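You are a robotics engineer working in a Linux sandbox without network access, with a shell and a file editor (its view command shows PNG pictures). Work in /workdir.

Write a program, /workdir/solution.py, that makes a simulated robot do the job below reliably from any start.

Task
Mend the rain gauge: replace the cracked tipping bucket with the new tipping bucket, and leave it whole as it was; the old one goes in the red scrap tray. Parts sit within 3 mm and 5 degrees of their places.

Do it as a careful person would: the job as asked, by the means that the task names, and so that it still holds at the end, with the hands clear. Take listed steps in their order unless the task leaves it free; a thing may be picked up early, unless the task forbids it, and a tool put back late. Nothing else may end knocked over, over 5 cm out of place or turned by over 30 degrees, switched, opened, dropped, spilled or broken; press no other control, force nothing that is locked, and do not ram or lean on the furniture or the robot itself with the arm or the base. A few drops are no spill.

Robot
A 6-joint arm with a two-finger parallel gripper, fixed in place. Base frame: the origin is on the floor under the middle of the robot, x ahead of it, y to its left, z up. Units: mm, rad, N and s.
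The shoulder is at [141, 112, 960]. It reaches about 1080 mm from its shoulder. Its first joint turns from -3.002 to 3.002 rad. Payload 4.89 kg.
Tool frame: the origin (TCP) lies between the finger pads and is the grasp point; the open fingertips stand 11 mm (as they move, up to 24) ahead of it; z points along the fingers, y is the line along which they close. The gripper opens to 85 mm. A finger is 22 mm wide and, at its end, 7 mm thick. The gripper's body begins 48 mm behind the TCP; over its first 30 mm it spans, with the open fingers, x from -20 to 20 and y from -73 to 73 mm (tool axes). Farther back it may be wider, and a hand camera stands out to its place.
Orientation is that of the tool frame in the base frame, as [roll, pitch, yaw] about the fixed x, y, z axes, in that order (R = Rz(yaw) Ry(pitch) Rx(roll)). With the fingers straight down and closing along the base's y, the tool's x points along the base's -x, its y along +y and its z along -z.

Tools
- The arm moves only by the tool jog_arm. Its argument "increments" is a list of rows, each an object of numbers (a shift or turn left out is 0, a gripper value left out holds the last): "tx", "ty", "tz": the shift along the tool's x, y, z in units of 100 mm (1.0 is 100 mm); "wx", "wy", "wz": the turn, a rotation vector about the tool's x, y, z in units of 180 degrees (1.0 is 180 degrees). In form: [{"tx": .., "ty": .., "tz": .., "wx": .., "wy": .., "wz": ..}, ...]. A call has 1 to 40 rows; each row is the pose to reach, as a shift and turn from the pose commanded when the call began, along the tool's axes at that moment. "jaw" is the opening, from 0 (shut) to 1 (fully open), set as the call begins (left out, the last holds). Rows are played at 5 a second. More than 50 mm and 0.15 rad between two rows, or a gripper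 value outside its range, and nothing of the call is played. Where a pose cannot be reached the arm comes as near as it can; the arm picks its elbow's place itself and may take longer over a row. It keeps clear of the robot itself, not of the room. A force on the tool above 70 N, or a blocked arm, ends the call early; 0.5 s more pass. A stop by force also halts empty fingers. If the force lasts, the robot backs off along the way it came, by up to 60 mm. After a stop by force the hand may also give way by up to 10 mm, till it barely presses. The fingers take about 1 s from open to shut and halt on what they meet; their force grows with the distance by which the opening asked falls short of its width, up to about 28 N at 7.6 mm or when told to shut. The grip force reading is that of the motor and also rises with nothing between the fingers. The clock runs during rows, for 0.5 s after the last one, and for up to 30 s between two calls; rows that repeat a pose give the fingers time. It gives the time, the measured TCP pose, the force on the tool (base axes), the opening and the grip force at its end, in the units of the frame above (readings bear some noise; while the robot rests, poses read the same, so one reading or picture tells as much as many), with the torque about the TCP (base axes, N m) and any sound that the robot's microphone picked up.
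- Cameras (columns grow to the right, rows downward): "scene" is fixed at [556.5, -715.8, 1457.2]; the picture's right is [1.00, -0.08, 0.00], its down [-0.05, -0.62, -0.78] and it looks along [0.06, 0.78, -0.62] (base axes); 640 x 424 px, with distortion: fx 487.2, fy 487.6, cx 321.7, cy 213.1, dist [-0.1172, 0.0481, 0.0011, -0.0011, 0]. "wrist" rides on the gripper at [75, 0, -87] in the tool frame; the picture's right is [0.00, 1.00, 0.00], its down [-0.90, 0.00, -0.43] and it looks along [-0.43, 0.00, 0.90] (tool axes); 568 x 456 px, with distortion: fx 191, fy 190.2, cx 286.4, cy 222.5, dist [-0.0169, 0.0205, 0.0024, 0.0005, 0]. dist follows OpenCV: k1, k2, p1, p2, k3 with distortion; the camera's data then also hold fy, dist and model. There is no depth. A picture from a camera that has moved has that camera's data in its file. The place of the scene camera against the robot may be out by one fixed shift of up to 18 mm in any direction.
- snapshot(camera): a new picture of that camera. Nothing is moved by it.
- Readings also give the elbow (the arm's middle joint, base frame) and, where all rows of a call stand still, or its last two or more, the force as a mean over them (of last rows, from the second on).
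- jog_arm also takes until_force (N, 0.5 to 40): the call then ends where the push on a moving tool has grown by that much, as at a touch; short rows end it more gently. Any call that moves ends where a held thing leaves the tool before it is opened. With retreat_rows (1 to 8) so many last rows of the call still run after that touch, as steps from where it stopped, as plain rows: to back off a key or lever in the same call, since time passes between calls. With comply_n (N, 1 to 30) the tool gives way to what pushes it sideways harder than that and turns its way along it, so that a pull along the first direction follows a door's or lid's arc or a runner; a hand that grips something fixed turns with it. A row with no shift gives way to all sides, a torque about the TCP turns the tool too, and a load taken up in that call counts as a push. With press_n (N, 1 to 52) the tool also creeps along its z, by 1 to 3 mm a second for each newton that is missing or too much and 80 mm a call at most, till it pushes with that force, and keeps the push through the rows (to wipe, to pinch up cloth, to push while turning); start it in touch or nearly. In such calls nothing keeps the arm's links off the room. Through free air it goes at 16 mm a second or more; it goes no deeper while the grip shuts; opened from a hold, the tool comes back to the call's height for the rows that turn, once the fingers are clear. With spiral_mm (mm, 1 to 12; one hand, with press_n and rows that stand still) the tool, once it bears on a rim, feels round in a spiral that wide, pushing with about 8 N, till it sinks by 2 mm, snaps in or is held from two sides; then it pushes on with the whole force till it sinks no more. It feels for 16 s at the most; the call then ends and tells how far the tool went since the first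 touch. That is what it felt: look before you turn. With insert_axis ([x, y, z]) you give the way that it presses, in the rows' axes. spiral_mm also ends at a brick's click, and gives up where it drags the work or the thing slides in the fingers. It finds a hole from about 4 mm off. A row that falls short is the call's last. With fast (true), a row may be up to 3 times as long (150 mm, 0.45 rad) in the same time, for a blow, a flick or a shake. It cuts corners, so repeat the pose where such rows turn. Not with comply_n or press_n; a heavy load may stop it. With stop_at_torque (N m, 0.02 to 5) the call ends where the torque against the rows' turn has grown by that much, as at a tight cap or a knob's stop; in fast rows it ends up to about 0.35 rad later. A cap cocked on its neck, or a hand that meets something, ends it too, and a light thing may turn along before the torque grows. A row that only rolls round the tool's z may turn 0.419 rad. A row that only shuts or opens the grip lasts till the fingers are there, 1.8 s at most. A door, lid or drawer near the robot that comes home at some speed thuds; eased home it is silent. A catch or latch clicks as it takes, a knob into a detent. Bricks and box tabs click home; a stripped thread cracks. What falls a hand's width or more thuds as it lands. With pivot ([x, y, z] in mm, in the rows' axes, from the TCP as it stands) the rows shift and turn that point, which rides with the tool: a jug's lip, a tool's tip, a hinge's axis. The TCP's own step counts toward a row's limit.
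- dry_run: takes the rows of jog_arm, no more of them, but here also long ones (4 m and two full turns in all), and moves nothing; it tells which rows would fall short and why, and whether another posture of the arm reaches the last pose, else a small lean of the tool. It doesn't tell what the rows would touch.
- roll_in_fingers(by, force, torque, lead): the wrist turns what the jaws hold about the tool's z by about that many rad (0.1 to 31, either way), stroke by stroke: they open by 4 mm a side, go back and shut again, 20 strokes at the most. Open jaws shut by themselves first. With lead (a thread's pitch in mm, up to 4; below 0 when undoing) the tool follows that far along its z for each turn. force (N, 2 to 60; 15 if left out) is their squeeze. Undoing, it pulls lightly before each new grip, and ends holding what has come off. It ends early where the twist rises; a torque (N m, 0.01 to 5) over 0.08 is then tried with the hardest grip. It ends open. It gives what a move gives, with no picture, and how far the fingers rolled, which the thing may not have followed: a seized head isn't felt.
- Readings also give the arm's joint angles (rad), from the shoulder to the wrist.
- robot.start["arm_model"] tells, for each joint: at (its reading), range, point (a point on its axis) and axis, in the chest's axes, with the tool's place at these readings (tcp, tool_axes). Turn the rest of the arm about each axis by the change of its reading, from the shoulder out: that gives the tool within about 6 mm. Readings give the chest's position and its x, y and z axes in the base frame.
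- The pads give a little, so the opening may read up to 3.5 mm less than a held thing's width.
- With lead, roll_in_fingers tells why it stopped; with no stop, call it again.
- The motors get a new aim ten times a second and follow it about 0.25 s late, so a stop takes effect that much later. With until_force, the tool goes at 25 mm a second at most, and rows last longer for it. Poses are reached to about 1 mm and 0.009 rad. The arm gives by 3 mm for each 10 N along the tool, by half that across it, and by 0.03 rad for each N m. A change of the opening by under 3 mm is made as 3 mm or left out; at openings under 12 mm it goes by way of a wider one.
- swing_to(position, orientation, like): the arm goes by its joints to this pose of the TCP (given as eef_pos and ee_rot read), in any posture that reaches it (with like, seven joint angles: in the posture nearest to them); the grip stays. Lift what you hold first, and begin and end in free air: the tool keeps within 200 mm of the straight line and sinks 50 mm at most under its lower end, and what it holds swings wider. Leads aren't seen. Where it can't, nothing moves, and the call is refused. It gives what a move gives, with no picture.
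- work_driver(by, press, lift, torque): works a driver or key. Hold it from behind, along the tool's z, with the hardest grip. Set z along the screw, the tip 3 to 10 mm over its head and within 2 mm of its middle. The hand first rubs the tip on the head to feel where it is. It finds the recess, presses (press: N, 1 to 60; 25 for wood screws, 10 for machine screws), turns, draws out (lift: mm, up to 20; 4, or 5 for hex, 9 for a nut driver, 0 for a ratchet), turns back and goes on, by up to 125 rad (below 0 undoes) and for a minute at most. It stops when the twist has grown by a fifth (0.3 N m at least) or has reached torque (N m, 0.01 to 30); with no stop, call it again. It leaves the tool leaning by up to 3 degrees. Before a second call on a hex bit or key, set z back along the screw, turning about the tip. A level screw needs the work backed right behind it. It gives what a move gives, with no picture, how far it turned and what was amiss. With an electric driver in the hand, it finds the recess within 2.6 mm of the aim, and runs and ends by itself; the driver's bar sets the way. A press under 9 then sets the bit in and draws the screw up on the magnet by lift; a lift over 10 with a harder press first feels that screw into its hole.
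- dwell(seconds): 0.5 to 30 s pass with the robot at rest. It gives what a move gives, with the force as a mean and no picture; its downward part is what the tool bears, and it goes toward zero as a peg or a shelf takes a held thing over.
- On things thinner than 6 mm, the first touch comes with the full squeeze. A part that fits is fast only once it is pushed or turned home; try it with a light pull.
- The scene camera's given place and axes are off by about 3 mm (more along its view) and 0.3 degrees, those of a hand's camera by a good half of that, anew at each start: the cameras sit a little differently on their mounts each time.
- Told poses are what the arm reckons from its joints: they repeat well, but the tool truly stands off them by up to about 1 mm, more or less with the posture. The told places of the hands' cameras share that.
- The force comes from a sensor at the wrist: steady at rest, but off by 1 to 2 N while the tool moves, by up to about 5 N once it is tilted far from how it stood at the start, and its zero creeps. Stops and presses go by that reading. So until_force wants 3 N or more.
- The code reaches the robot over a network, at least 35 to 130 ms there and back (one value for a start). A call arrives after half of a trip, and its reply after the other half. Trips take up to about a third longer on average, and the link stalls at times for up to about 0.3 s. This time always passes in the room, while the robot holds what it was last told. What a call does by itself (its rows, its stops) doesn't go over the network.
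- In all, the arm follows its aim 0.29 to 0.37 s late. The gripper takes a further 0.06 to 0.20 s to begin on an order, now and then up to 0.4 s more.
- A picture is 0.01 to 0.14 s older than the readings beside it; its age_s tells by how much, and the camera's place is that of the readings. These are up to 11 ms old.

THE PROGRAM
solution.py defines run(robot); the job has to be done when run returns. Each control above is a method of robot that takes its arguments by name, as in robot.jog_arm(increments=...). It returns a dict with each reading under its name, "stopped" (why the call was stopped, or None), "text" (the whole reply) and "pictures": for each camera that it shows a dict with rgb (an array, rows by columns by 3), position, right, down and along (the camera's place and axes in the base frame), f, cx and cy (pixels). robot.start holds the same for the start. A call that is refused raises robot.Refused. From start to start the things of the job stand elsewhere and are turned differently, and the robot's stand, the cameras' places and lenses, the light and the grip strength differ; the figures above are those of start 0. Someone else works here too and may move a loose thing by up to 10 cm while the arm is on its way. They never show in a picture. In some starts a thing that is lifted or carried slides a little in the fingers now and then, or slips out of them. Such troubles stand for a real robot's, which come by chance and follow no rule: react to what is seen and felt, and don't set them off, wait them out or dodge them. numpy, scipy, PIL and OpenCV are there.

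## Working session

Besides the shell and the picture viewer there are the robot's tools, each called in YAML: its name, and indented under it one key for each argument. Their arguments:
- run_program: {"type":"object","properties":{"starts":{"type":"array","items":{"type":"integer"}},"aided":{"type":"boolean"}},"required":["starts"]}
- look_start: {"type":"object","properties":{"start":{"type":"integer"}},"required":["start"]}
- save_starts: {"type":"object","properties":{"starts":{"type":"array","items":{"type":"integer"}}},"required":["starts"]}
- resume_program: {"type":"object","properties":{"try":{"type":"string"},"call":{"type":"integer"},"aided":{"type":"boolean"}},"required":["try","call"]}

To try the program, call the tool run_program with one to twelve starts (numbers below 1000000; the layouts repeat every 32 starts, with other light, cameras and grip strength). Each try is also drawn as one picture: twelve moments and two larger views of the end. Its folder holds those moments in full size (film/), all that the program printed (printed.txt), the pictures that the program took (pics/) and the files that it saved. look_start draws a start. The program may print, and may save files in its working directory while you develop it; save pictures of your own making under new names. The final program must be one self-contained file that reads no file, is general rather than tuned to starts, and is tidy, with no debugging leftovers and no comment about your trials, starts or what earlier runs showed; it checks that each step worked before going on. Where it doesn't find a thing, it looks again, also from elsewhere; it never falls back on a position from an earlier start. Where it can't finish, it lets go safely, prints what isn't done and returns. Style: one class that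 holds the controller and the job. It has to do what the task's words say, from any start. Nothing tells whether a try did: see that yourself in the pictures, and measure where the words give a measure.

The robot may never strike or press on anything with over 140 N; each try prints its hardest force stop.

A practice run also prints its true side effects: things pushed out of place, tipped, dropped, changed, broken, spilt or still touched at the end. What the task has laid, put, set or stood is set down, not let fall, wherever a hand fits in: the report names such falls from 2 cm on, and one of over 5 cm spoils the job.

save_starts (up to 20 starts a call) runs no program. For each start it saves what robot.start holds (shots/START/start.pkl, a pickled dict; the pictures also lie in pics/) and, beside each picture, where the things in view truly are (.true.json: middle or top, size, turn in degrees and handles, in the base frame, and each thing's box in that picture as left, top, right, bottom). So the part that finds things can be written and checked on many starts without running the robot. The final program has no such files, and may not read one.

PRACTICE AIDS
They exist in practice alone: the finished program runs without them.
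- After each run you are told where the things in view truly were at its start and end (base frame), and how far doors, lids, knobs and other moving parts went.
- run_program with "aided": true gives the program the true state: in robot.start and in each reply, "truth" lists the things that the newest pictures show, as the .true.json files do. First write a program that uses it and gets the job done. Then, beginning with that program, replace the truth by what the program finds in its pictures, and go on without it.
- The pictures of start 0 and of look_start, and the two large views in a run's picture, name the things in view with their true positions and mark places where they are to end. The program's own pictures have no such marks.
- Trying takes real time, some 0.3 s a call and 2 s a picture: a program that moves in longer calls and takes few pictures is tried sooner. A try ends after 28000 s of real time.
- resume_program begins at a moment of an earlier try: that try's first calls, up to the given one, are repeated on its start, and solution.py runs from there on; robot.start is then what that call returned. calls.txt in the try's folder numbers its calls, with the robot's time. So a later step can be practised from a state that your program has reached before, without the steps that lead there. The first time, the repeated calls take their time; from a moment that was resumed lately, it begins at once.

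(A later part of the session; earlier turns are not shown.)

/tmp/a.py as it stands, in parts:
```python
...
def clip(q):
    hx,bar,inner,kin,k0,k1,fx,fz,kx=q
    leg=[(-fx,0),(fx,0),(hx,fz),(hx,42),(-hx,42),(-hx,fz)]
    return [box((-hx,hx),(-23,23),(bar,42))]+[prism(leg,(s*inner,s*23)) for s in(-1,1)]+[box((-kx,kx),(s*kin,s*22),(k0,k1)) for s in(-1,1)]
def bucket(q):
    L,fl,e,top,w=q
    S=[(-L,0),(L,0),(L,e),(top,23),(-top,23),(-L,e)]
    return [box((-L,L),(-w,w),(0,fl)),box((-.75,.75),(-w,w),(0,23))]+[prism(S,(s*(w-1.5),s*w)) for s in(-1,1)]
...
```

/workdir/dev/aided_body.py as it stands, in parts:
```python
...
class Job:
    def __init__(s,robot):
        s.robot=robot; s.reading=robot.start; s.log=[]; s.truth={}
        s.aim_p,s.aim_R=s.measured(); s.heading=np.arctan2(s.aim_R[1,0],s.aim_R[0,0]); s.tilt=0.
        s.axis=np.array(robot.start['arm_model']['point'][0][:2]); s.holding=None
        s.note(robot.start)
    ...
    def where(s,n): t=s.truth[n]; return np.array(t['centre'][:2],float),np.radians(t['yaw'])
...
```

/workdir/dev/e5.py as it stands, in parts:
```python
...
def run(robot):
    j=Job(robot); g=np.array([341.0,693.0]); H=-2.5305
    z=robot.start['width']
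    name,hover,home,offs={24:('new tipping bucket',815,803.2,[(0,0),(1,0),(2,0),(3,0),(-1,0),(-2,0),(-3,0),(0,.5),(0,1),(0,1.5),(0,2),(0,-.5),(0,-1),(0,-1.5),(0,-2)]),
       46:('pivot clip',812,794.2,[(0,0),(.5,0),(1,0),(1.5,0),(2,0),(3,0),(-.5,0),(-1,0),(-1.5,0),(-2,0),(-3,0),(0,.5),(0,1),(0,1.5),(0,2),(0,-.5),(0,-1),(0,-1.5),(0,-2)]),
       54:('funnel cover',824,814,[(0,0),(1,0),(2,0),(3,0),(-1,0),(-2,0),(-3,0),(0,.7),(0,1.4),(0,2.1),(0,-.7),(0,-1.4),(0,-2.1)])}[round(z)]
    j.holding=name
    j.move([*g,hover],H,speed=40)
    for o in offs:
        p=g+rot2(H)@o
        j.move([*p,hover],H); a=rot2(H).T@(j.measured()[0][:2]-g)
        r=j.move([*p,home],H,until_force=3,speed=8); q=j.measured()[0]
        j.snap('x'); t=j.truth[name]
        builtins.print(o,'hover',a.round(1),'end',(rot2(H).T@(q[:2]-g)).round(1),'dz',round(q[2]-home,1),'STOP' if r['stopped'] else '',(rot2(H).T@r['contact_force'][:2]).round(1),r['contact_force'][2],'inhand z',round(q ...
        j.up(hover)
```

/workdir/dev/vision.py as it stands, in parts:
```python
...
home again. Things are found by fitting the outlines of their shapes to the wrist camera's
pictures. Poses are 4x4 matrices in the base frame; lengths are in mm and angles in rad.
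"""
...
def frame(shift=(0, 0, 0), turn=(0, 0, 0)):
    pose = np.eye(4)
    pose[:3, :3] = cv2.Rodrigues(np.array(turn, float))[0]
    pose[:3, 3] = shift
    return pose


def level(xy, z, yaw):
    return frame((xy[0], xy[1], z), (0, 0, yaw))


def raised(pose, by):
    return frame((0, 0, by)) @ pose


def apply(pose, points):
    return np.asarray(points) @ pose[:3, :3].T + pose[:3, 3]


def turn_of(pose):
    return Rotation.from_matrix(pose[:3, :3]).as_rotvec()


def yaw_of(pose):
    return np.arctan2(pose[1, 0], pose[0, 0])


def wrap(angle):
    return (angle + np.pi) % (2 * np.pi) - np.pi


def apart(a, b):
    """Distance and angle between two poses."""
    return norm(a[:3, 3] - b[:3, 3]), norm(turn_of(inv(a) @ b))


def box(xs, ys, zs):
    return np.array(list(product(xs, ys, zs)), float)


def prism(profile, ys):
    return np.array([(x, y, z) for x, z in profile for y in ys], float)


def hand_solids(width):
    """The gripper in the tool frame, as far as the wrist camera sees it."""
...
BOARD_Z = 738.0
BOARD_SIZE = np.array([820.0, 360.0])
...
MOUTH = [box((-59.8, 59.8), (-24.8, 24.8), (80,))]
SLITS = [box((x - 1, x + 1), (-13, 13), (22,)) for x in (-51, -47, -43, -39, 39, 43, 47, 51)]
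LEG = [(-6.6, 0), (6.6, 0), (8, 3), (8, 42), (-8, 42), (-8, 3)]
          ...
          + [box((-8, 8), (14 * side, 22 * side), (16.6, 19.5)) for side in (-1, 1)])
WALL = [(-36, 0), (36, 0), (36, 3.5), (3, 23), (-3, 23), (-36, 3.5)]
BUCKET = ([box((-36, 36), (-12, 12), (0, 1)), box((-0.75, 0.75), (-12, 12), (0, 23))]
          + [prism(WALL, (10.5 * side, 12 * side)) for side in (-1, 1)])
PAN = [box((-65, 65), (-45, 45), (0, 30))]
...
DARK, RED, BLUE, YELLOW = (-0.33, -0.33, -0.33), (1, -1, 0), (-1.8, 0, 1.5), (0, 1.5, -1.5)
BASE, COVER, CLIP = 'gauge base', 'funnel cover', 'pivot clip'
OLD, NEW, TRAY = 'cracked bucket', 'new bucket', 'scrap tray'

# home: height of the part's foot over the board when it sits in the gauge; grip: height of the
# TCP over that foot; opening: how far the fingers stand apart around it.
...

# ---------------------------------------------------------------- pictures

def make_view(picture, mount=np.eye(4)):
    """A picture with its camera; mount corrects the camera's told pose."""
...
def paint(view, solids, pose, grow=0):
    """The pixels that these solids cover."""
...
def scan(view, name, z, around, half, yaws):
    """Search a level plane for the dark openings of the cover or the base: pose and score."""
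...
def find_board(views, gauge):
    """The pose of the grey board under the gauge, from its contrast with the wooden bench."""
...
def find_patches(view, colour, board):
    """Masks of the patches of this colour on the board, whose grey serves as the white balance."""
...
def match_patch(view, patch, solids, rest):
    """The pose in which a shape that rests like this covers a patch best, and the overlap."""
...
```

```bash
cd /workdir; python3 - <<'E'
s=open('dev/vision.py').read()
a=s.index("LEG = ["); b=s.index("WALL = [")
s=s[:a]+'''LEG = [(-7.2, 0), (7.2, 0), (8, 3), (8, 41.6), (-8, 41.6), (-8, 3)]
BRIDGE = ([box((-8, 8), (-23, 23), (35.2, 41.6))]
          + [prism(LEG, (19.8 * side, 23 * side)) for side in (-1, 1)]
          + [box((-8, 8), (13.8 * side, 22 * side), (16.5, 19.5)) for side in (-1, 1)])
'''+s[b:]
a=s.index("# home: height of"); b=s.index("# ---------------------------------------------------------------- pictures")
s=s[:a]+'''# home: height of a part's foot over the board when it sits in the gauge; hover: how far over that
# it is still free of its guides; grip: height of the TCP over the foot; opening: how far the
# fingers stand apart around it.
THINGS = {
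    BASE: SimpleNamespace(shape=SLITS, colour=DARK, size=(170, 90, 38)),
    TRAY: SimpleNamespace(shape=PAN, colour=RED, size=(130, 90, 30)),
    COVER: SimpleNamespace(shape=MOUTH, colour=DARK, size=(124, 54, 80), home=16.4, hover=12, grip=58, opening=85),
    CLIP: SimpleNamespace(shape=BRIDGE, colour=BLUE, size=(16, 46, 42), home=22, hover=20, grip=32, opening=66),
    OLD: SimpleNamespace(shape=BUCKET, colour=YELLOW, size=(72, 24, 23), home=30, hover=14, grip=35.5, opening=44),
    NEW: SimpleNamespace(shape=BUCKET, colour=DARK, size=(72, 24, 23), home=30, hover=14, grip=35.5, opening=44),
}


def bulk(name):
    """The corners of a thing's bounding box."""
    x, y, z = THINGS[name].size
    return box((-x / 2, x / 2), (-y / 2, y / 2), (0, z))


'''+s[b:]
open('dev/vision.py','w').write(s)
E
cat > dev/job.py <<'E'


# ---------------------------------------------------------------- the robot at work

DOWN = frame(turn=(np.pi, 0, 0))    # the tool over a thing: fingers down, closing along its y
HALF_TURN = frame(turn=(0, 0, np.pi))
CRUISE_Z = BOARD_Z + 132            # here the empty hand passes over everything on the board
WRIST = 242.0                       # from the wrist's centre to the TCP
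SIDESTEP = 133.3                    # from the arm's plane to the wrist's centre


class GaugeMender:
    """Controller and job. A step that does not work out raises RuntimeError and is done anew."""

    def __init__(self, robot):
        self.robot = robot
        self.read(robot.start)
        self.aim = self.tool            # the pose last commanded
        self.axis = np.array(robot.start['arm_model']['point'][0][:2])
        self.shoulder_z = robot.start['chest position'][2]
        self.lenses = []                # the wrist camera's told pose in the tool frame
        self.mount = np.eye(4)          # its correction
        self.board = None
        self.places = {}                # where each thing was last seen
        self.held = None                # what the fingers hold
        self.hold = None                # its pose in the tool frame

    # ------------------------------------------------------------ moving

    def read(self, reply):
        self.reading = reply
        self.tool = frame(reply['eef_pos'], Rotation.from_euler('xyz', reply['ee_rot']).as_rotvec())

    def jog(self, poses, **options):
        """Play these tool poses as rows; tells whether a touch ended the call."""
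        steps = [inv(self.aim) @ pose for pose in poses]
        rows = [dict(zip(('tx', 'ty', 'tz', 'wx', 'wy', 'wz'), np.r_[step[:3, 3] / 100, turn_of(step) / np.pi].tolist()))
                for step in steps]
        self.read(self.robot.jog_arm(increments=rows, **options))
        stopped = self.reading['stopped']
        touched = bool(stopped) and 'as much as was asked' in stopped
        if touched:
            path = [self.aim] + poses
            between = [a @ frame(f * (inv(a) @ b)[:3, 3], f * turn_of(inv(a) @ b))
                       for a, b in zip(path, path[1:]) for f in np.linspace(0, 1, 20)]
            self.aim = min(between, key=lambda pose: np.dot(apart(pose, self.tool), (1, 50)))
        else:
            self.aim = self.tool if stopped else poses[-1]
        if self.held and (self.reading['width'] < THINGS[self.held].size[1] - 4 or 'left the tool' in (stopped or '')):
            name, self.held = self.held, None
            self.places[name] = level((self.tool @ self.hold)[:2, 3], BOARD_Z, yaw_of(self.tool @ self.hold))
            raise RuntimeError(f'the {name} slipped out of the fingers')
        if stopped and not touched:
            raise RuntimeError(stopped)
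        return touched

    def pan(self, pose):
        """The first joint's angle for the tool at this pose."""
        x, y = pose[:2, 3] - self.axis
        return np.arctan2(y, x) - np.arcsin(SIDESTEP / np.hypot(x, y))

    def roll(self, pose):
        """The last joint's angle for the tool at this pose."""
        return wrap(np.pi + self.pan(pose) - yaw_of(pose))

    def facing(self, pose):
        """This pose or its half-turned twin, whichever is easier on the wrist."""
        return min(pose, pose @ HALF_TURN, key=lambda twin: abs(self.roll(twin)))

    def reachable(self, pose):
        """This tool pose, leaned outward if the arm is too short for it."""
        outward = pose[:2, 3] - self.axis
        for lean in np.radians(np.arange(36)):
            across = np.sqrt((norm(outward) - WRIST * np.sin(lean)) ** 2 - SIDESTEP ** 2) - 100 * np.cos(lean)
            if np.hypot(across, pose[2, 3] + WRIST * np.cos(lean) - 100 * np.sin(lean) - self.shoulder_z) < 813:
                tilt = frame(turn=np.array([outward[1], -outward[0], 0]) * lean / norm(outward))
                return frame(pose[:3, 3]) @ tilt @ frame(-pose[:3, 3]) @ pose
        raise RuntimeError('a place is out of reach')

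    def move(self, goal, speed=200.0, **options):
        """Go straight to a tool pose, the way round that the wrist allows; tells of a touch."""
        start, way = self.aim, goal[:3, 3] - self.aim[:3, 3]
        spin = self.pan(goal) - self.pan(start) - self.roll(goal) + self.roll(start)
        tilt = turn_of(inv(frame(turn=(0, 0, spin)) @ start) @ goal)
        count = int(1.25 * max(5 * norm(way) / speed, (abs(spin) + norm(tilt)) / 0.13)) + 1
        shares = np.arange(1, count + 1) / count
        shares -= np.sin(2 * np.pi * shares) / (8 * np.pi)
        poses = [frame(start[:3, 3] + f * way, (0, 0, f * spin)) @ frame(turn=turn_of(start)) @ frame(turn=f * tilt)
                 for f in shares] + [goal]
        for first in range(0, len(poses), 40):
            if self.jog(poses[first:first + 40], **options):
                return True
        error = self.tool[:3, 3] - goal[:3, 3]
        if norm(way) > 20:
            self.aim = frame(error * (1 if norm(error) > 3 else 0.3)) @ goal
        return False

    def set_jaws(self, opening):
        self.jog([self.aim] * 2, jaw=opening / 85)

    def at_height(self, pose, z):
        return raised(pose, z - pose[2, 3])

    def rise(self, z):
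        """Lift the tool straight up to this height, unless it is there already."""
        if self.aim[2, 3] < z - 2:
            self.move(self.at_height(self.aim, z), 80 if self.held else 150)

    def descend(self, goal, speed=25.0):
        """Go down to a tool pose or to the first touch; tells how far above the pose it ended."""
        self.move(goal, speed, until_force=4)
        return self.tool[2, 3] - goal[2, 3]

    def gaps(self, points, name):
        """How far these points of the board's plane are from a thing."""
        local = (points - self.places[name][:2, 3]) @ level((0, 0), 0, yaw_of(self.places[name]))[:2, :2]
        return norm(np.maximum(abs(local) - np.array(THINGS[name].size[:2]) / 2, 0), axis=-1)

    def safe_height(self, goal):
        """The height at which the hand and its load pass over everything on the way to a pose."""
        if not self.held:
            return CRUISE_Z
        hang = max(pose[2, 3] - apply(pose @ self.hold, bulk(self.held))[:, 2].min()
                   for pose in (self.aim, self.reachable(goal)))
        radius = np.hypot(*THINGS[self.held].size[:2]) / 2
        z = BOARD_Z + 35 + hang
        for name, pose in self.places.items():
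            gap = self.gaps(np.linspace(self.aim[:2, 3], goal[:2, 3], 30), name).min()
            top = apply(pose, bulk(name))[:, 2].max()
            if name != self.held and gap < 130:
                z = max(z, top + 10 + (hang if gap < radius + 40 else 0))
        return z

    def travel(self, goal, z=0.0):
        """Cross over to above a tool pose, at a safe height and at least at z."""
        z = max(z, self.safe_height(goal))
        self.rise(z)
        if self.held:
            z = max(z, self.aim[2, 3])
        self.move(self.reachable(self.at_height(goal, z)), 90 if self.held else 200)

    # ------------------------------------------------------------ seeing

    def look(self):
        """A wrist picture, with the fingers masked."""
        view = make_view(self.robot.snapshot(camera='wrist')['pictures']['wrist'], self.mount)
        self.lenses.append(inv(self.tool) @ view.told)
        lens = np.mean(self.lenses, 0)
        view.tool = view.told @ inv(frame(lens[:3, 3], turn_of(lens)))
        view.hidden = paint(view, hand_solids(self.reading['width']), view.tool, 3)
        return view

    def spot(self, view, name):
        """The pose of a thing in a picture, or None."""
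        thing, last = THINGS[name], self.places.get(name)
        view = SimpleNamespace(**vars(view))
        if self.held:
            view.hidden = view.hidden | paint(view, [bulk(self.held)], view.tool @ self.hold, 3)
        if name != COVER and COVER in self.places and self.held != COVER:
            view.hidden = view.hidden | paint(view, [bulk(COVER)], self.places[COVER], 2)
        if name in (COVER, BASE):
            yaws = yaw_of(last) + np.radians(np.arange(-45, 46, 3))
            guesses = [scan(view, name, last[2, 3], last[:2, 3], 130, yaws)[0]]
        else:
            heights = [BOARD_Z] + ([last[2, 3]] if last is not None and last[2, 3] > BOARD_Z + 1 else [])
            matches = [match_patch(view, patch, thing.shape, frame((0, 0, z)))
                       for patch in find_patches(view, thing.colour, self.board) for z in heights]
            guesses = [pose for pose, overlap in sorted(matches, key=lambda match: -match[1]) if overlap > 0.6]
            if name == TRAY:
                return guesses[0] if guesses else None
        reaches = (1.5, 1.5, 1) if name == BASE else (6, 4, 3, 2, 1.5, 1.5)
        fits = [fit_shape([view], thing.shape, thing.colour, guess, (3, 3, 0, 0, 0, 0.1), reaches=reaches)
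                for guess in guesses[:4] + ([] if last is None else [last])]
        best = max(fits, key=lambda fit: fit.support, default=None)
        return best.pose if best and best.support > 0.55 else None

    def note(self, view, name):
        """Enter the place of a thing if the picture shows it; tells whether it does."""
        pose, last = self.spot(view, name), self.places.get(name)
        if pose is None:
            return False
        if last is None:
            self.places[name] = self.facing(pose)
        else:
            pose = min(pose, pose @ HALF_TURN, key=lambda twin: apart(twin, last)[1])
            self.places[name] = pose if name in (COVER, BASE) or abs(self.roll(pose)) < 2 else pose @ HALF_TURN
        return True

    def search(self, name):
        """Look for a thing from several places over the board."""
        last = self.places.get(name, self.aim)
        stations = [self.board @ frame((along, 0, 0), (0, 0, np.pi / 2)) for along in (-260, 0, 260)]
        stations.sort(key=lambda station: apart(station, last)[0])
        for turn, station in product((0, np.pi / 2, -np.pi / 2), stations):
            outward = station[:2, 3] - self.axis
            station = level(self.axis + outward * min(1, 850 / norm(outward)), 0, yaw_of(station) + turn)
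            self.travel(self.facing(station) @ DOWN, CRUISE_Z + 80)
            if self.note(self.look(), name):
                return
        raise RuntimeError(f'the {name} is nowhere to be seen')

    def find(self, name):
        """Bring the hand over a thing and measure its pose."""
        for _ in range(5):
            guess = self.places[name]
            self.travel(guess @ DOWN)
            if not self.note(self.look(), name):
                self.search(name)
            elif np.less(apart(self.places[name], guess), (12, 0.2)).all():
                return self.places[name]
        raise RuntimeError(f'the {name} could not be pinned down')

    def wide_views(self):
        """The first scene picture, then more pictures with the arm swung round step by step."""
        yield make_view(self.robot.start['pictures']['scene']), self.axis + (250, 0), 1000
        for azimuth in np.linspace(1.5, -1.5, 5) * np.copysign(1, self.aim[1, 3]):
            outward = np.array([np.cos(azimuth), np.sin(azimuth)])
            self.rise(CRUISE_Z + 180)
            self.move(level(self.axis + 520 * outward, CRUISE_Z + 180, azimuth + np.pi / 2) @ DOWN)
            yield self.look(), self.axis + 700 * outward, 400
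            yield make_view(self.robot.snapshot(camera='scene')['pictures']['scene']), self.axis + (250, 0), 1000

    def survey(self):
        """Find the gauge, the board, the tray and the new bucket."""
        self.places.clear()
        z = BOARD_Z + THINGS[COVER].home
        for wide, around, half in self.wide_views():
            guess, score = scan(wide, COVER, z, around, half, np.radians(np.arange(0, 180, 4)))
            outward = guess[:2, 3] - self.axis
            if score < 0.5 or not 400 < norm(outward) < 1000:
                continue
            self.places[COVER] = self.facing(guess)
            station = level(guess[:2, 3] - 170 * outward / norm(outward), 0, np.arctan2(*outward[::-1]) + np.pi)
            self.travel(station @ DOWN, CRUISE_Z + 150)
            overview = self.look()
            if self.note(overview, COVER):
                break
        else:
            raise RuntimeError('the gauge is nowhere to be seen')
        gauge = self.places[COVER][:2, 3]
        wide.camera = frame((*(gauge - guess[:2, 3]), 0)) @ wide.camera
        self.board = find_board([wide, overview], gauge)
        missing = [name for name in (TRAY, NEW) if not self.note(overview, name)]
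        self.calibrate(overview)
        for name in missing:
            self.search(name)

    def calibrate(self, overview):
        """Measure the gauge's pose and the camera's true mount from several views of the mouth."""
        views, cover = [overview], self.places[COVER]
        for turn in (np.copysign(np.pi / 2, self.roll(cover)), 0):
            self.travel(cover @ frame(turn=(0, 0, turn)) @ DOWN, CRUISE_Z + 10)
            views.append(self.look())
        for close in (False, True):
            if close:
                self.descend(self.reachable(raised(cover, THINGS[COVER].grip + 10) @ DOWN))
                views.append(self.look())
            fit = fit_shape(views, MOUTH, DARK, cover, (5, 5, 0, 0, 0, 0.05), (2.5,) * 3 + (0.003,) * 3,
                            (8, 6, 4, 3, 2, 1.5, 1.5))
            if fit.support < 0.7:
                raise RuntimeError('the views of the gauge disagree')
            cover, self.mount = fit.pose, self.mount @ fit.mount
            for view in views:
                view.camera = view.told @ self.mount
        self.places[COVER] = cover
        self.places[BASE] = self.at_height(cover, BOARD_Z)
        for name in (CLIP, OLD):
            self.places[name] = self.seat(name)

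    def seat(self, name):
        return raised(self.places[BASE], THINGS[name].home)

    def check_hold(self):
        """Measure how the held part sits in the fingers, where it may have slid or swung."""
        view, thing = self.look(), THINGS[self.held]
        shape = [apply(self.hold, solid) for solid in thing.shape]
        best = None
        for slide, swing in product((0, 4, 8, 12, -4), (0, 0.15, -0.15)):
            fit = fit_shape([view], shape, thing.colour, view.tool @ frame((0, 0, slide), (0, swing, 0)),
                            (1.5, 0.4, 3, 0.002, 0.05, 0.004))
            if best is None or fit.support > best.support + 0.05:
                best = fit
            if best.support > 0.85:
                break
        if best.support < 0.5:
            raise RuntimeError(f'the {self.held} cannot be made out in the fingers')
        self.hold = inv(view.tool) @ best.pose @ self.hold
        return view

    # ------------------------------------------------------------ handling

    def pick(self, name):
        """Take a part from wherever it is and draw it up."""
        thing, pose = THINGS[name], self.find(name)
        self.set_jaws(thing.opening)
        if self.descend(self.reachable(raised(pose, thing.grip) @ DOWN)) > 2.5:
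            raise RuntimeError(f'the way to the {name} is blocked')
        if not self.note(self.look(), name) or not np.less(apart(self.places[name], pose), (4, 0.1)).all():
            raise RuntimeError(f'the {name} is no longer where it was')
        self.set_jaws(0)
        if abs(self.reading['width'] - thing.size[1]) > 3.5:
            self.set_jaws(thing.opening)
            raise RuntimeError(f'the fingers missed the {name}')
        hold = inv(self.tool) @ self.places[name]
        self.held, self.hold = name, frame(hold[:3, 3] * (1, 0, 1), turn_of(hold @ DOWN) * (0, 1, 0)) @ DOWN
        self.move(raised(self.aim, 14), 20)
        self.check_hold()

    def let_go(self):
        """Open the fingers round the part and draw the hand up."""
        name, self.held = self.held, None
        pose = self.tool @ self.hold
        self.places[name] = level(pose[:2, 3], self.places[name][2, 3], yaw_of(pose))
        self.set_jaws(THINGS[name].opening)
        self.move(raised(self.aim, 30), 60)
        self.move(self.reachable(level(self.aim[:2, 3], CRUISE_Z, yaw_of(self.aim)) @ DOWN), 150)

    def put_down(self, place):
        """Set the held part down at a pose, by touch, and see that it stands there."""
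        name = self.held
        self.travel(place @ inv(self.hold))
        goal = self.reachable(place @ inv(self.hold))
        goal = raised(goal, place[2, 3] - apply(goal @ self.hold, bulk(name))[:, 2].min())
        if self.descend(raised(goal, 10)) > 2 or self.descend(raised(goal, -12), 10) > 22:
            raise RuntimeError(f'something is in the way of the {name}')
        self.places[name] = place
        self.let_go()
        if not self.note(self.look(), name):
            raise RuntimeError(f'the {name} does not stand where it was put')

    def free_place(self, name):
        """A clear place on the board for a part and the fingers round it, near to the hand."""
        thing = THINGS[name]
        centres = np.array(list(product(np.arange(-380, 381, 10), np.arange(-150, 151, 10), [0])), float)
        ticks = np.linspace(-0.5, 0.5, 5)
        patch = box(ticks * max(thing.size[0], 30), ticks * max(thing.size[1], thing.opening - 10), [0])
        choices = []
        for yaw in (0, np.pi / 2):
            local = centres[:, None] + apply(frame(turn=(0, 0, yaw)), patch)
            points, middles = apply(self.board, local)[..., :2], apply(self.board, centres)[:, :2]
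            gap = np.min([self.gaps(points, other).min(1) for other in self.places if other != name], 0)
            cost = norm(middles - self.aim[:2, 3], axis=1) - 10 * np.minimum(gap, 75)
            usable = (abs(local[..., :2]) < BOARD_SIZE / 2 - 30).all((1, 2))
            usable &= abs(norm(middles - self.axis, axis=1) - 640) < 220
            best = np.where(usable, cost, np.inf).argmin()
            choices.append((cost[best], level(middles[best], BOARD_Z, yaw_of(self.board) + yaw)))
        return self.facing(min(choices, key=lambda choice: choice[0])[1])

    def align(self, pose):
        """Bring the held part to a pose more closely than a single move does."""
        goal = self.reachable(pose @ inv(self.hold))
        for _ in range(5):
            self.jog([raised(goal, 5) @ frame(turn=(0.02, 0.02, 0)), goal, goal], until_force=6)
            miss = (pose - self.tool @ self.hold)[:3, 3] * (1, 1, 0)
            if norm(miss) < 0.4:
                break
            if norm(miss) > 1:
                goal = frame(miss) @ goal
            else:
                # The first joint is too coarse for so small a step, so the wrist makes it.
                x, y, _ = miss @ goal[:3, :3] / (WRIST + self.hold[2, 3])
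                goal = goal @ frame((0, 0, -WRIST), (-y, x, 0)) @ frame((0, 0, WRIST))

    def press_home(self, home_z, rest):
        """Push the held part down in small steps until it snaps in; tells whether it did."""
        while 'snap' not in self.reading['text']:
            push = self.reading['contact_force'] - rest
            gap = self.tool[2, 3] - home_z
            if push[2] > (50 if gap < 3 else 12) or gap < -10:
                return False
            self.jog([frame((*push[:2] * 0.08, -2)) @ self.aim] * 3)
        return True

    def install(self):
        """Put the held part into its seat in the gauge."""
        name, thing = self.held, THINGS[self.held]
        self.sight_base()
        self.travel(self.seat(name) @ inv(self.hold))
        for offset in ((0, 0), (0, 0), (0, 1), (0, -1), (1.5, 0), (-1.5, 0)):
            self.check_hold()
            hover = raised(self.seat(name) @ frame((*offset, 0)), thing.hover)
            if self.descend(self.reachable(hover @ inv(self.hold))) > 2:
                self.move(raised(self.aim, 10), 40)
                continue
            self.check_hold()
            self.align(hover)
            rest = np.array(self.reading['contact_force'])
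            home_z = (self.seat(name) @ inv(self.hold))[2, 3]
            gap = self.descend(self.at_height(self.aim, home_z), 10)
            done = gap < 3.5 if name == NEW else self.press_home(home_z, rest)
            self.jog([frame(self.tool[:3, 3] - self.aim[:3, 3]) @ self.aim] * 2)
            if done:
                break
            self.move(self.at_height(self.aim, home_z + thing.hover + 5), 20)
        else:
            raise RuntimeError(f'the {name} does not go into its seat')
        self.places[name] = self.seat(name)
        self.let_go()
        fit = fit_shape([self.look()], thing.shape, thing.colour, self.seat(name), (1, 1, 3, 0.02, 0.1, 0.03))
        if fit.support < 0.55 or apart(fit.pose, self.seat(name))[0] > 2.5:
            raise RuntimeError(f'the {name} does not sit in its place')

    def sight_base(self):
        """Check from beside the gauge, where the load hides nothing, that it stands as it did."""
        base = self.places[BASE]
        stations = [base @ frame((0, side, 0)) for side in (-110, 110)]
        for station in sorted(stations, key=lambda station: apart(station, self.aim)[0]):
            self.travel(station @ DOWN)
            if self.note(self.look(), BASE):
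                if np.less(apart(self.places[BASE], base), (1.2, 0.02)).all():
                    self.places[BASE] = base
                return

    def recover(self):
        """Get the hand empty, upright and clear of things."""
        if self.held:
            self.put_down(self.free_place(self.held))
        self.rise(CRUISE_Z)

    # ------------------------------------------------------------ the job

    def take_off(self, name):
        self.pick(name)
        self.put_down(self.free_place(name))

    def scrap_old(self):
        self.pick(OLD)
        tray = self.find(TRAY)
        inward = (self.axis - tray[:2, 3]) @ tray[:2, :2]
        shift = inward / norm(inward) * np.clip(norm(inward) - 890, 0, 15)
        self.put_down(tray @ frame((*shift, 4)))
        if self.gaps(self.places[OLD][:2, 3], TRAY) > 0:
            raise RuntimeError(f'the {OLD} is not in the tray')

    def put_in(self, name):
        self.pick(name)
        self.install()

    def attempt(self, step, *arguments):
        """Do a step, again after any trouble; tells whether it was done."""
        for retry in range(6):
            try:
                if retry:
                    self.recover()
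                step(*arguments)
                return True
            except (RuntimeError, self.robot.Refused) as trouble:
                print(f'Trouble: {trouble}.')
        return False

    def run(self):
        steps = [('find the gauge and the kit', self.survey),
                 (f'take off the {COVER}', self.take_off, COVER),
                 (f'take off the {CLIP}', self.take_off, CLIP),
                 (f'put the {OLD} in the tray', self.scrap_old),
                 (f'put in the {NEW}', self.put_in, NEW),
                 (f'put back the {CLIP}', self.put_in, CLIP),
                 (f'put back the {COVER}', self.put_in, COVER)]
        while steps and self.attempt(*steps[0][1:]):
            steps.pop(0)
        if steps:
            self.attempt(self.recover)
            print('Not done: ' + '; '.join(step[0] for step in steps) + '.')
        else:
            print('The rain gauge is mended.')


def run(robot):
    GaugeMender(robot).run()
E
cat > dev/probe.py <<'E'


# ---- practice probe
import json, builtins, functools
_f=open('trace.txt','w'); _log=[]; _truth={}; _depth=[0]; _calls=[0]
np.set_printoptions(precision=2,suppress=True,linewidth=250)
def say(*a): _f.write('  '*_depth[0]+' '.join(map(str,a))+'\n'); _f.flush()
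def print(*a): say('PRINT',*a); builtins.print(*a)
TN={BASE:'rain gauge base',COVER:'funnel cover',CLIP:'pivot clip',OLD:'cracked tipping bucket',NEW:'new tipping bucket',TRAY:'red scrap tray'}
def brief(x):
    if isinstance(x,np.ndarray) and x.shape==(4,4):
        return f"<{x[0,3]:.1f},{x[1,3]:.1f},{x[2,3]:.1f} y{np.degrees(yaw_of(x)):.1f} t{np.degrees(np.arccos(np.clip(abs(x[2,2]),0,1))):.1f}{'v' if x[2,2]<0 else ''}>"
    if isinstance(x,SimpleNamespace): return 'view' if hasattr(x,'rgb') else ''
    return f'{x:.1f}' if isinstance(x,float) else str(x)
def tr(n):
    t=_truth.get(TN[n]); return f"TRUE {t['centre']} z{t['foot_top_z']} y{t['yaw']} t{t['tilt']}" if t else ''
def wrapm(name,after=None,enter=True):
    if not hasattr(GaugeMender,name): return
    fn=getattr(GaugeMender,name)
    @functools.wraps(fn)
    def w(self,*a,**k):
        if enter: say(name,*map(brief,a))
        _depth[0]+=enter
        try: r=fn(self,*a,**k)
        finally: _depth[0]-=enter
        if after: after(self,r,*a,**k)
        return r
    setattr(GaugeMender,name,w)
for n in 'survey search find pick let_go put_down install sight_base recover take_off scrap_old put_in align stand_up'.split(): wrapm(n)
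wrapm('calibrate',lambda s,r,*a: say('MOUNT',s.mount[:3,3],turn_of(s.mount)*1e3,brief(s.places[COVER]),tr(COVER),'board',brief(s.board)))
wrapm('spot',lambda s,r,v,n: say('SPOT',n,brief(r),tr(n)),False)
def _hold(s,r):
    p=s.tool@s.hold; say('HOLD',s.held,s.hold[:3,3],np.degrees(turn_of(s.hold@DOWN)),brief(p),tr(s.held))
wrapm('check_hold',_hold,False)
wrapm('press_home',lambda s,r,z,rest: say('PRESSED',s.held,r,f'gap {s.tool[2,3]-z:.1f}',s.reading['contact_force']-rest))
wrapm('descend',lambda s,r,*a,**k: say(f'GAP {r:.1f}',*(['foot',(inv(s.seat(s.held))@s.tool@s.hold)[:3,3]] if s.held else [])),False)
_fit=fit_shape
def fit_shape(*a,**k):
    r=_fit(*a,**k); say(f'  fit {r.support:.2f}',brief(r.pose)); return r
_jog=GaugeMender.jog
def jog(s,poses,**k):
    try: return _jog(s,poses,**k)
    finally:
        o=s.reading; extra=[l for l in o['text'].split('chest axes')[1].split('\n')[1:] if 'force on the tool changed' not in l and 'mean' not in l]
        say(f"#{_calls[0]} t={o['time_s']} {brief(s.tool)} e={s.tool[:3,3]-poses[-1][:3,3]} F={o['contact_force']} w={o['width']} g={o['grasp_force']}",'STOP' if o['stopped'] else '',extra or '')
GaugeMender.jog=jog
class Spy:
    def __init__(s,r): s.r=r; s.start=r.start; s.Refused=r.Refused; s.last=r.start
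    def jog_arm(s,**k): _calls[0]+=1; s.last=s.r.jog_arm(**k); return s.last
    def snapshot(s,**k):
        _calls[0]+=1; o=s.r.snapshot(**k)
        for t in o.get('truth') or []: _truth[t['name']]=t
        _log.append(dict(tag=str(_calls[0]),cam=k['camera'],pos=s.last['eef_pos'],rot=s.last['ee_rot'],width=s.last['width'],truth=o.get('truth'))); json.dump(_log,open('log.json','w'))
        say(f'#{_calls[0]} pic {len(_log)-1}'); return o
    def __getattr__(s,n): return getattr(s.r,n)
def run(robot):
    GaugeMender(Spy(robot)).run()
E
cat > dev/build.sh <<'E'
cd /workdir; cat dev/vision.py dev/job.py $([ "$1" = final ] || echo dev/probe.py) $2 > solution.py; python3 -m py_compile solution.py && wc -l solution.py
E
sh dev/build.sh
```

```text
890 solution.py
```

run_program:
  starts: [0,3,18,28]
  aided: true

```text
start 0: the program ran to its end; ended at 392 s after 200 calls; force stops 0; side effects: none; picture: runs/015_start0/film.png
truly, at the start (base frame, mm): rain gauge base middle [607.0, 126.0, 757.0], turned -69.0 degrees; new tipping bucket middle [759.0, -230.0, 749.0], turned -40.0 degrees; funnel cover middle [607.0, 126.0, 794.0], turned -69.0 degrees; scrap top [742.0, 1.0, 742.0], turned -173.0 degrees; grey kit board middle [617.0, 16.0, 734.0], turned -45.0 degrees; red scrap tray middle [742.0, 1.0, 753.0], turned -173.0 degrees
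truly, at the end (base frame, mm): rain gauge base middle [607.0, 126.0, 757.0], turned -69.0 degrees; new tipping bucket middle [607.0, 126.0, 779.0], turned -69.0 degrees; pivot clip middle [459.0, 39.0, 746.0], turned -158.0 degrees; funnel cover middle [465.0, 275.0, 778.0], turned 45.0 degrees; cracked tipping bucket middle [740.0, 2.0, 753.0], turned 10.0 degrees; scrap top [742.0, 1.0, 742.0], turned -173.0 degrees; red scrap tray middle [742.0, 1.0, 753.0], turned -173.0 degrees; blue plug middle [1007.0, -266.0, 736.0], turned 45.0 degrees; grey kit board middle [617.0, 16.0, 734.0], turned -45.0 degrees; yellow plug middle [1062.0, -211.0, 736.0], turned 45.0 degrees; red plug middle [1054.0, -258.0, 736.0], turned 45.0 degrees; green plug middle [1111.0, -205.0, 735.0], turned 45.0 degrees
Trouble: the pivot clip slipped out of the fingers.
Trouble: the pivot clip is nowhere to be seen.
Trouble: the pivot clip is nowhere to be seen.
Trouble: the pivot clip is nowhere to be seen.
Trouble: the pivot clip is nowhere to be seen.
Trouble: the pivot clip is nowhere to be seen.
Not done: put back the pivot clip; put back the funnel cover.

start 3: the program ran to its end; ended at 305 s after 168 calls; force stops 0; side effects: none; picture: runs/015_start3/film.png
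truly, at the start (base frame, mm): rain gauge base middle [318.0, 834.0, 757.0], turned -87.0 degrees; new tipping bucket middle [343.0, 643.0, 749.0], turned 14.0 degrees; funnel cover middle [318.0, 834.0, 794.0], turned -87.0 degrees; scrap top [473.0, 922.0, 742.0], turned 174.0 degrees; blue plug middle [474.0, 400.0, 736.0], turned 0.0 degrees; red plug middle [513.0, 372.0, 736.0], turned 0.0 degrees; yellow plug middle [552.0, 400.0, 736.0], turned 0.0 degrees
truly, at the end (base frame, mm): rain gauge base middle [318.0, 834.0, 757.0], turned -87.0 degrees; funnel cover middle [318.0, 834.0, 794.0], turned -87.0 degrees; cracked tipping bucket middle [470.0, 916.0, 753.0], turned -180.0 degrees; scrap top [472.0, 919.0, 742.0], turned 175.0 degrees; grey kit board middle [398.0, 875.0, 734.0], turned -90.0 degrees; red scrap tray middle [472.0, 919.0, 753.0], turned 175.0 degrees; leaflet middle [698.0, 796.0, 863.0], turned -90.0 degrees
Trouble: the new bucket is no longer where it was.
Trouble: the new bucket cannot be made out in the fingers.
The rain gauge is mended.

start 18: the program ran to its end; ended at 267 s after 142 calls; force stops 0; side effects: none; picture: runs/015_start18/film.png
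truly, at the start (base frame, mm): rain gauge base middle [318.0, 799.0, 757.0], turned -123.0 degrees; new tipping bucket middle [486.0, 774.0, 749.0], turned 116.0 degrees; funnel cover middle [318.0, 799.0, 794.0], turned -123.0 degrees; scrap top [339.0, 616.0, 742.0], turned 158.0 degrees
truly, at the end (base frame, mm): rain gauge base middle [318.0, 799.0, 757.0], turned -123.0 degrees; funnel cover middle [318.0, 799.0, 794.0], turned -123.0 degrees; cracked tipping bucket middle [337.0, 617.0, 753.0], turned 160.0 degrees; scrap top [339.0, 616.0, 742.0], turned 158.0 degrees; grey kit board middle [398.0, 825.0, 734.0], turned -90.0 degrees; red scrap tray middle [339.0, 616.0, 753.0], turned 158.0 degrees; leaflet middle [719.0, 813.0, 863.0], turned -95.0 degrees
The rain gauge is mended.

start 28: the program ran to its end; ended at 311 s after 101 calls; force stops 0; side effects: none; picture: runs/015_start28/film.png
truly, at the start (base frame, mm): rain gauge base middle [397.0, 839.0, 757.0], turned -70.0 degrees; new tipping bucket middle [294.0, 678.0, 749.0], turned 134.0 degrees; funnel cover middle [397.0, 839.0, 794.0], turned -70.0 degrees; scrap top [487.0, 628.0, 742.0], turned -20.0 degrees
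truly, at the end (base frame, mm): rain gauge base middle [397.0, 839.0, 757.0], turned -70.0 degrees; new tipping bucket middle [294.0, 678.0, 749.0], turned 134.0 degrees; funnel cover middle [397.0, 839.0, 794.0], turned -71.0 degrees; scrap top [487.0, 628.0, 742.0], turned -20.0 degrees; grey kit board middle [397.0, 750.0, 734.0], turned -90.0 degrees; red scrap tray middle [487.0, 628.0, 753.0], turned -20.0 degrees; leaflet middle [705.0, 748.0, 863.0], turned -87.0 degrees; thumb nut middle [568.0, 1220.0, 737.0], turned -90.0 degrees; shield roof middle [495.0, 1248.0, 738.0], turned -90.0 degrees
truly, parts that move: logger switch slides from 0 (shut) to 22 (open) mm: 0 at the start, 0 to 0 on the way, 0 at the end
Trouble: the gauge is nowhere to be seen.
Trouble: the way to the funnel cover is blocked.
Trouble: the fingers missed the funnel cover.
Trouble: the fingers missed the funnel cover.
Trouble: the fingers missed the funnel cover.
Trouble: the fingers missed the funnel cover.
Trouble: the fingers missed the funnel cover.
Not done: take off the funnel cover; take off the pivot clip; put the cracked bucket in the tray; put in the new bucket; put back the pivot clip; put back the funnel cover.
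```

```bash
cd /workdir && ls && ls runs | tail -20 && wc -l dev/*.py
```

```text
__pycache__
dev
pics
runs
shots
solution.py
start0
008_start28
009_start1
009_start12
009_start17
009_start18
009_start2
009_start29
009_start3
009_start4
009_start5
009_start6
010_start2
011_start2
012_start2
013_start2
014_start2
015_start0
015_start18
015_start28
015_start3
  142 dev/aided_body.py
   67 dev/coarse.py
   32 dev/data.py
   28 dev/e1.py
   39 dev/e2.py
   36 dev/e3.py
   39 dev/e4.py
   16 dev/e5.py
  114 dev/fit.py
  469 dev/job.py
   45 dev/lib.py
   18 dev/mont.py
   41 dev/off.py
  211 dev/old_solution.py
   57 dev/probe.py
   11 dev/tr.py
  364 dev/vision.py
 1729 total
```

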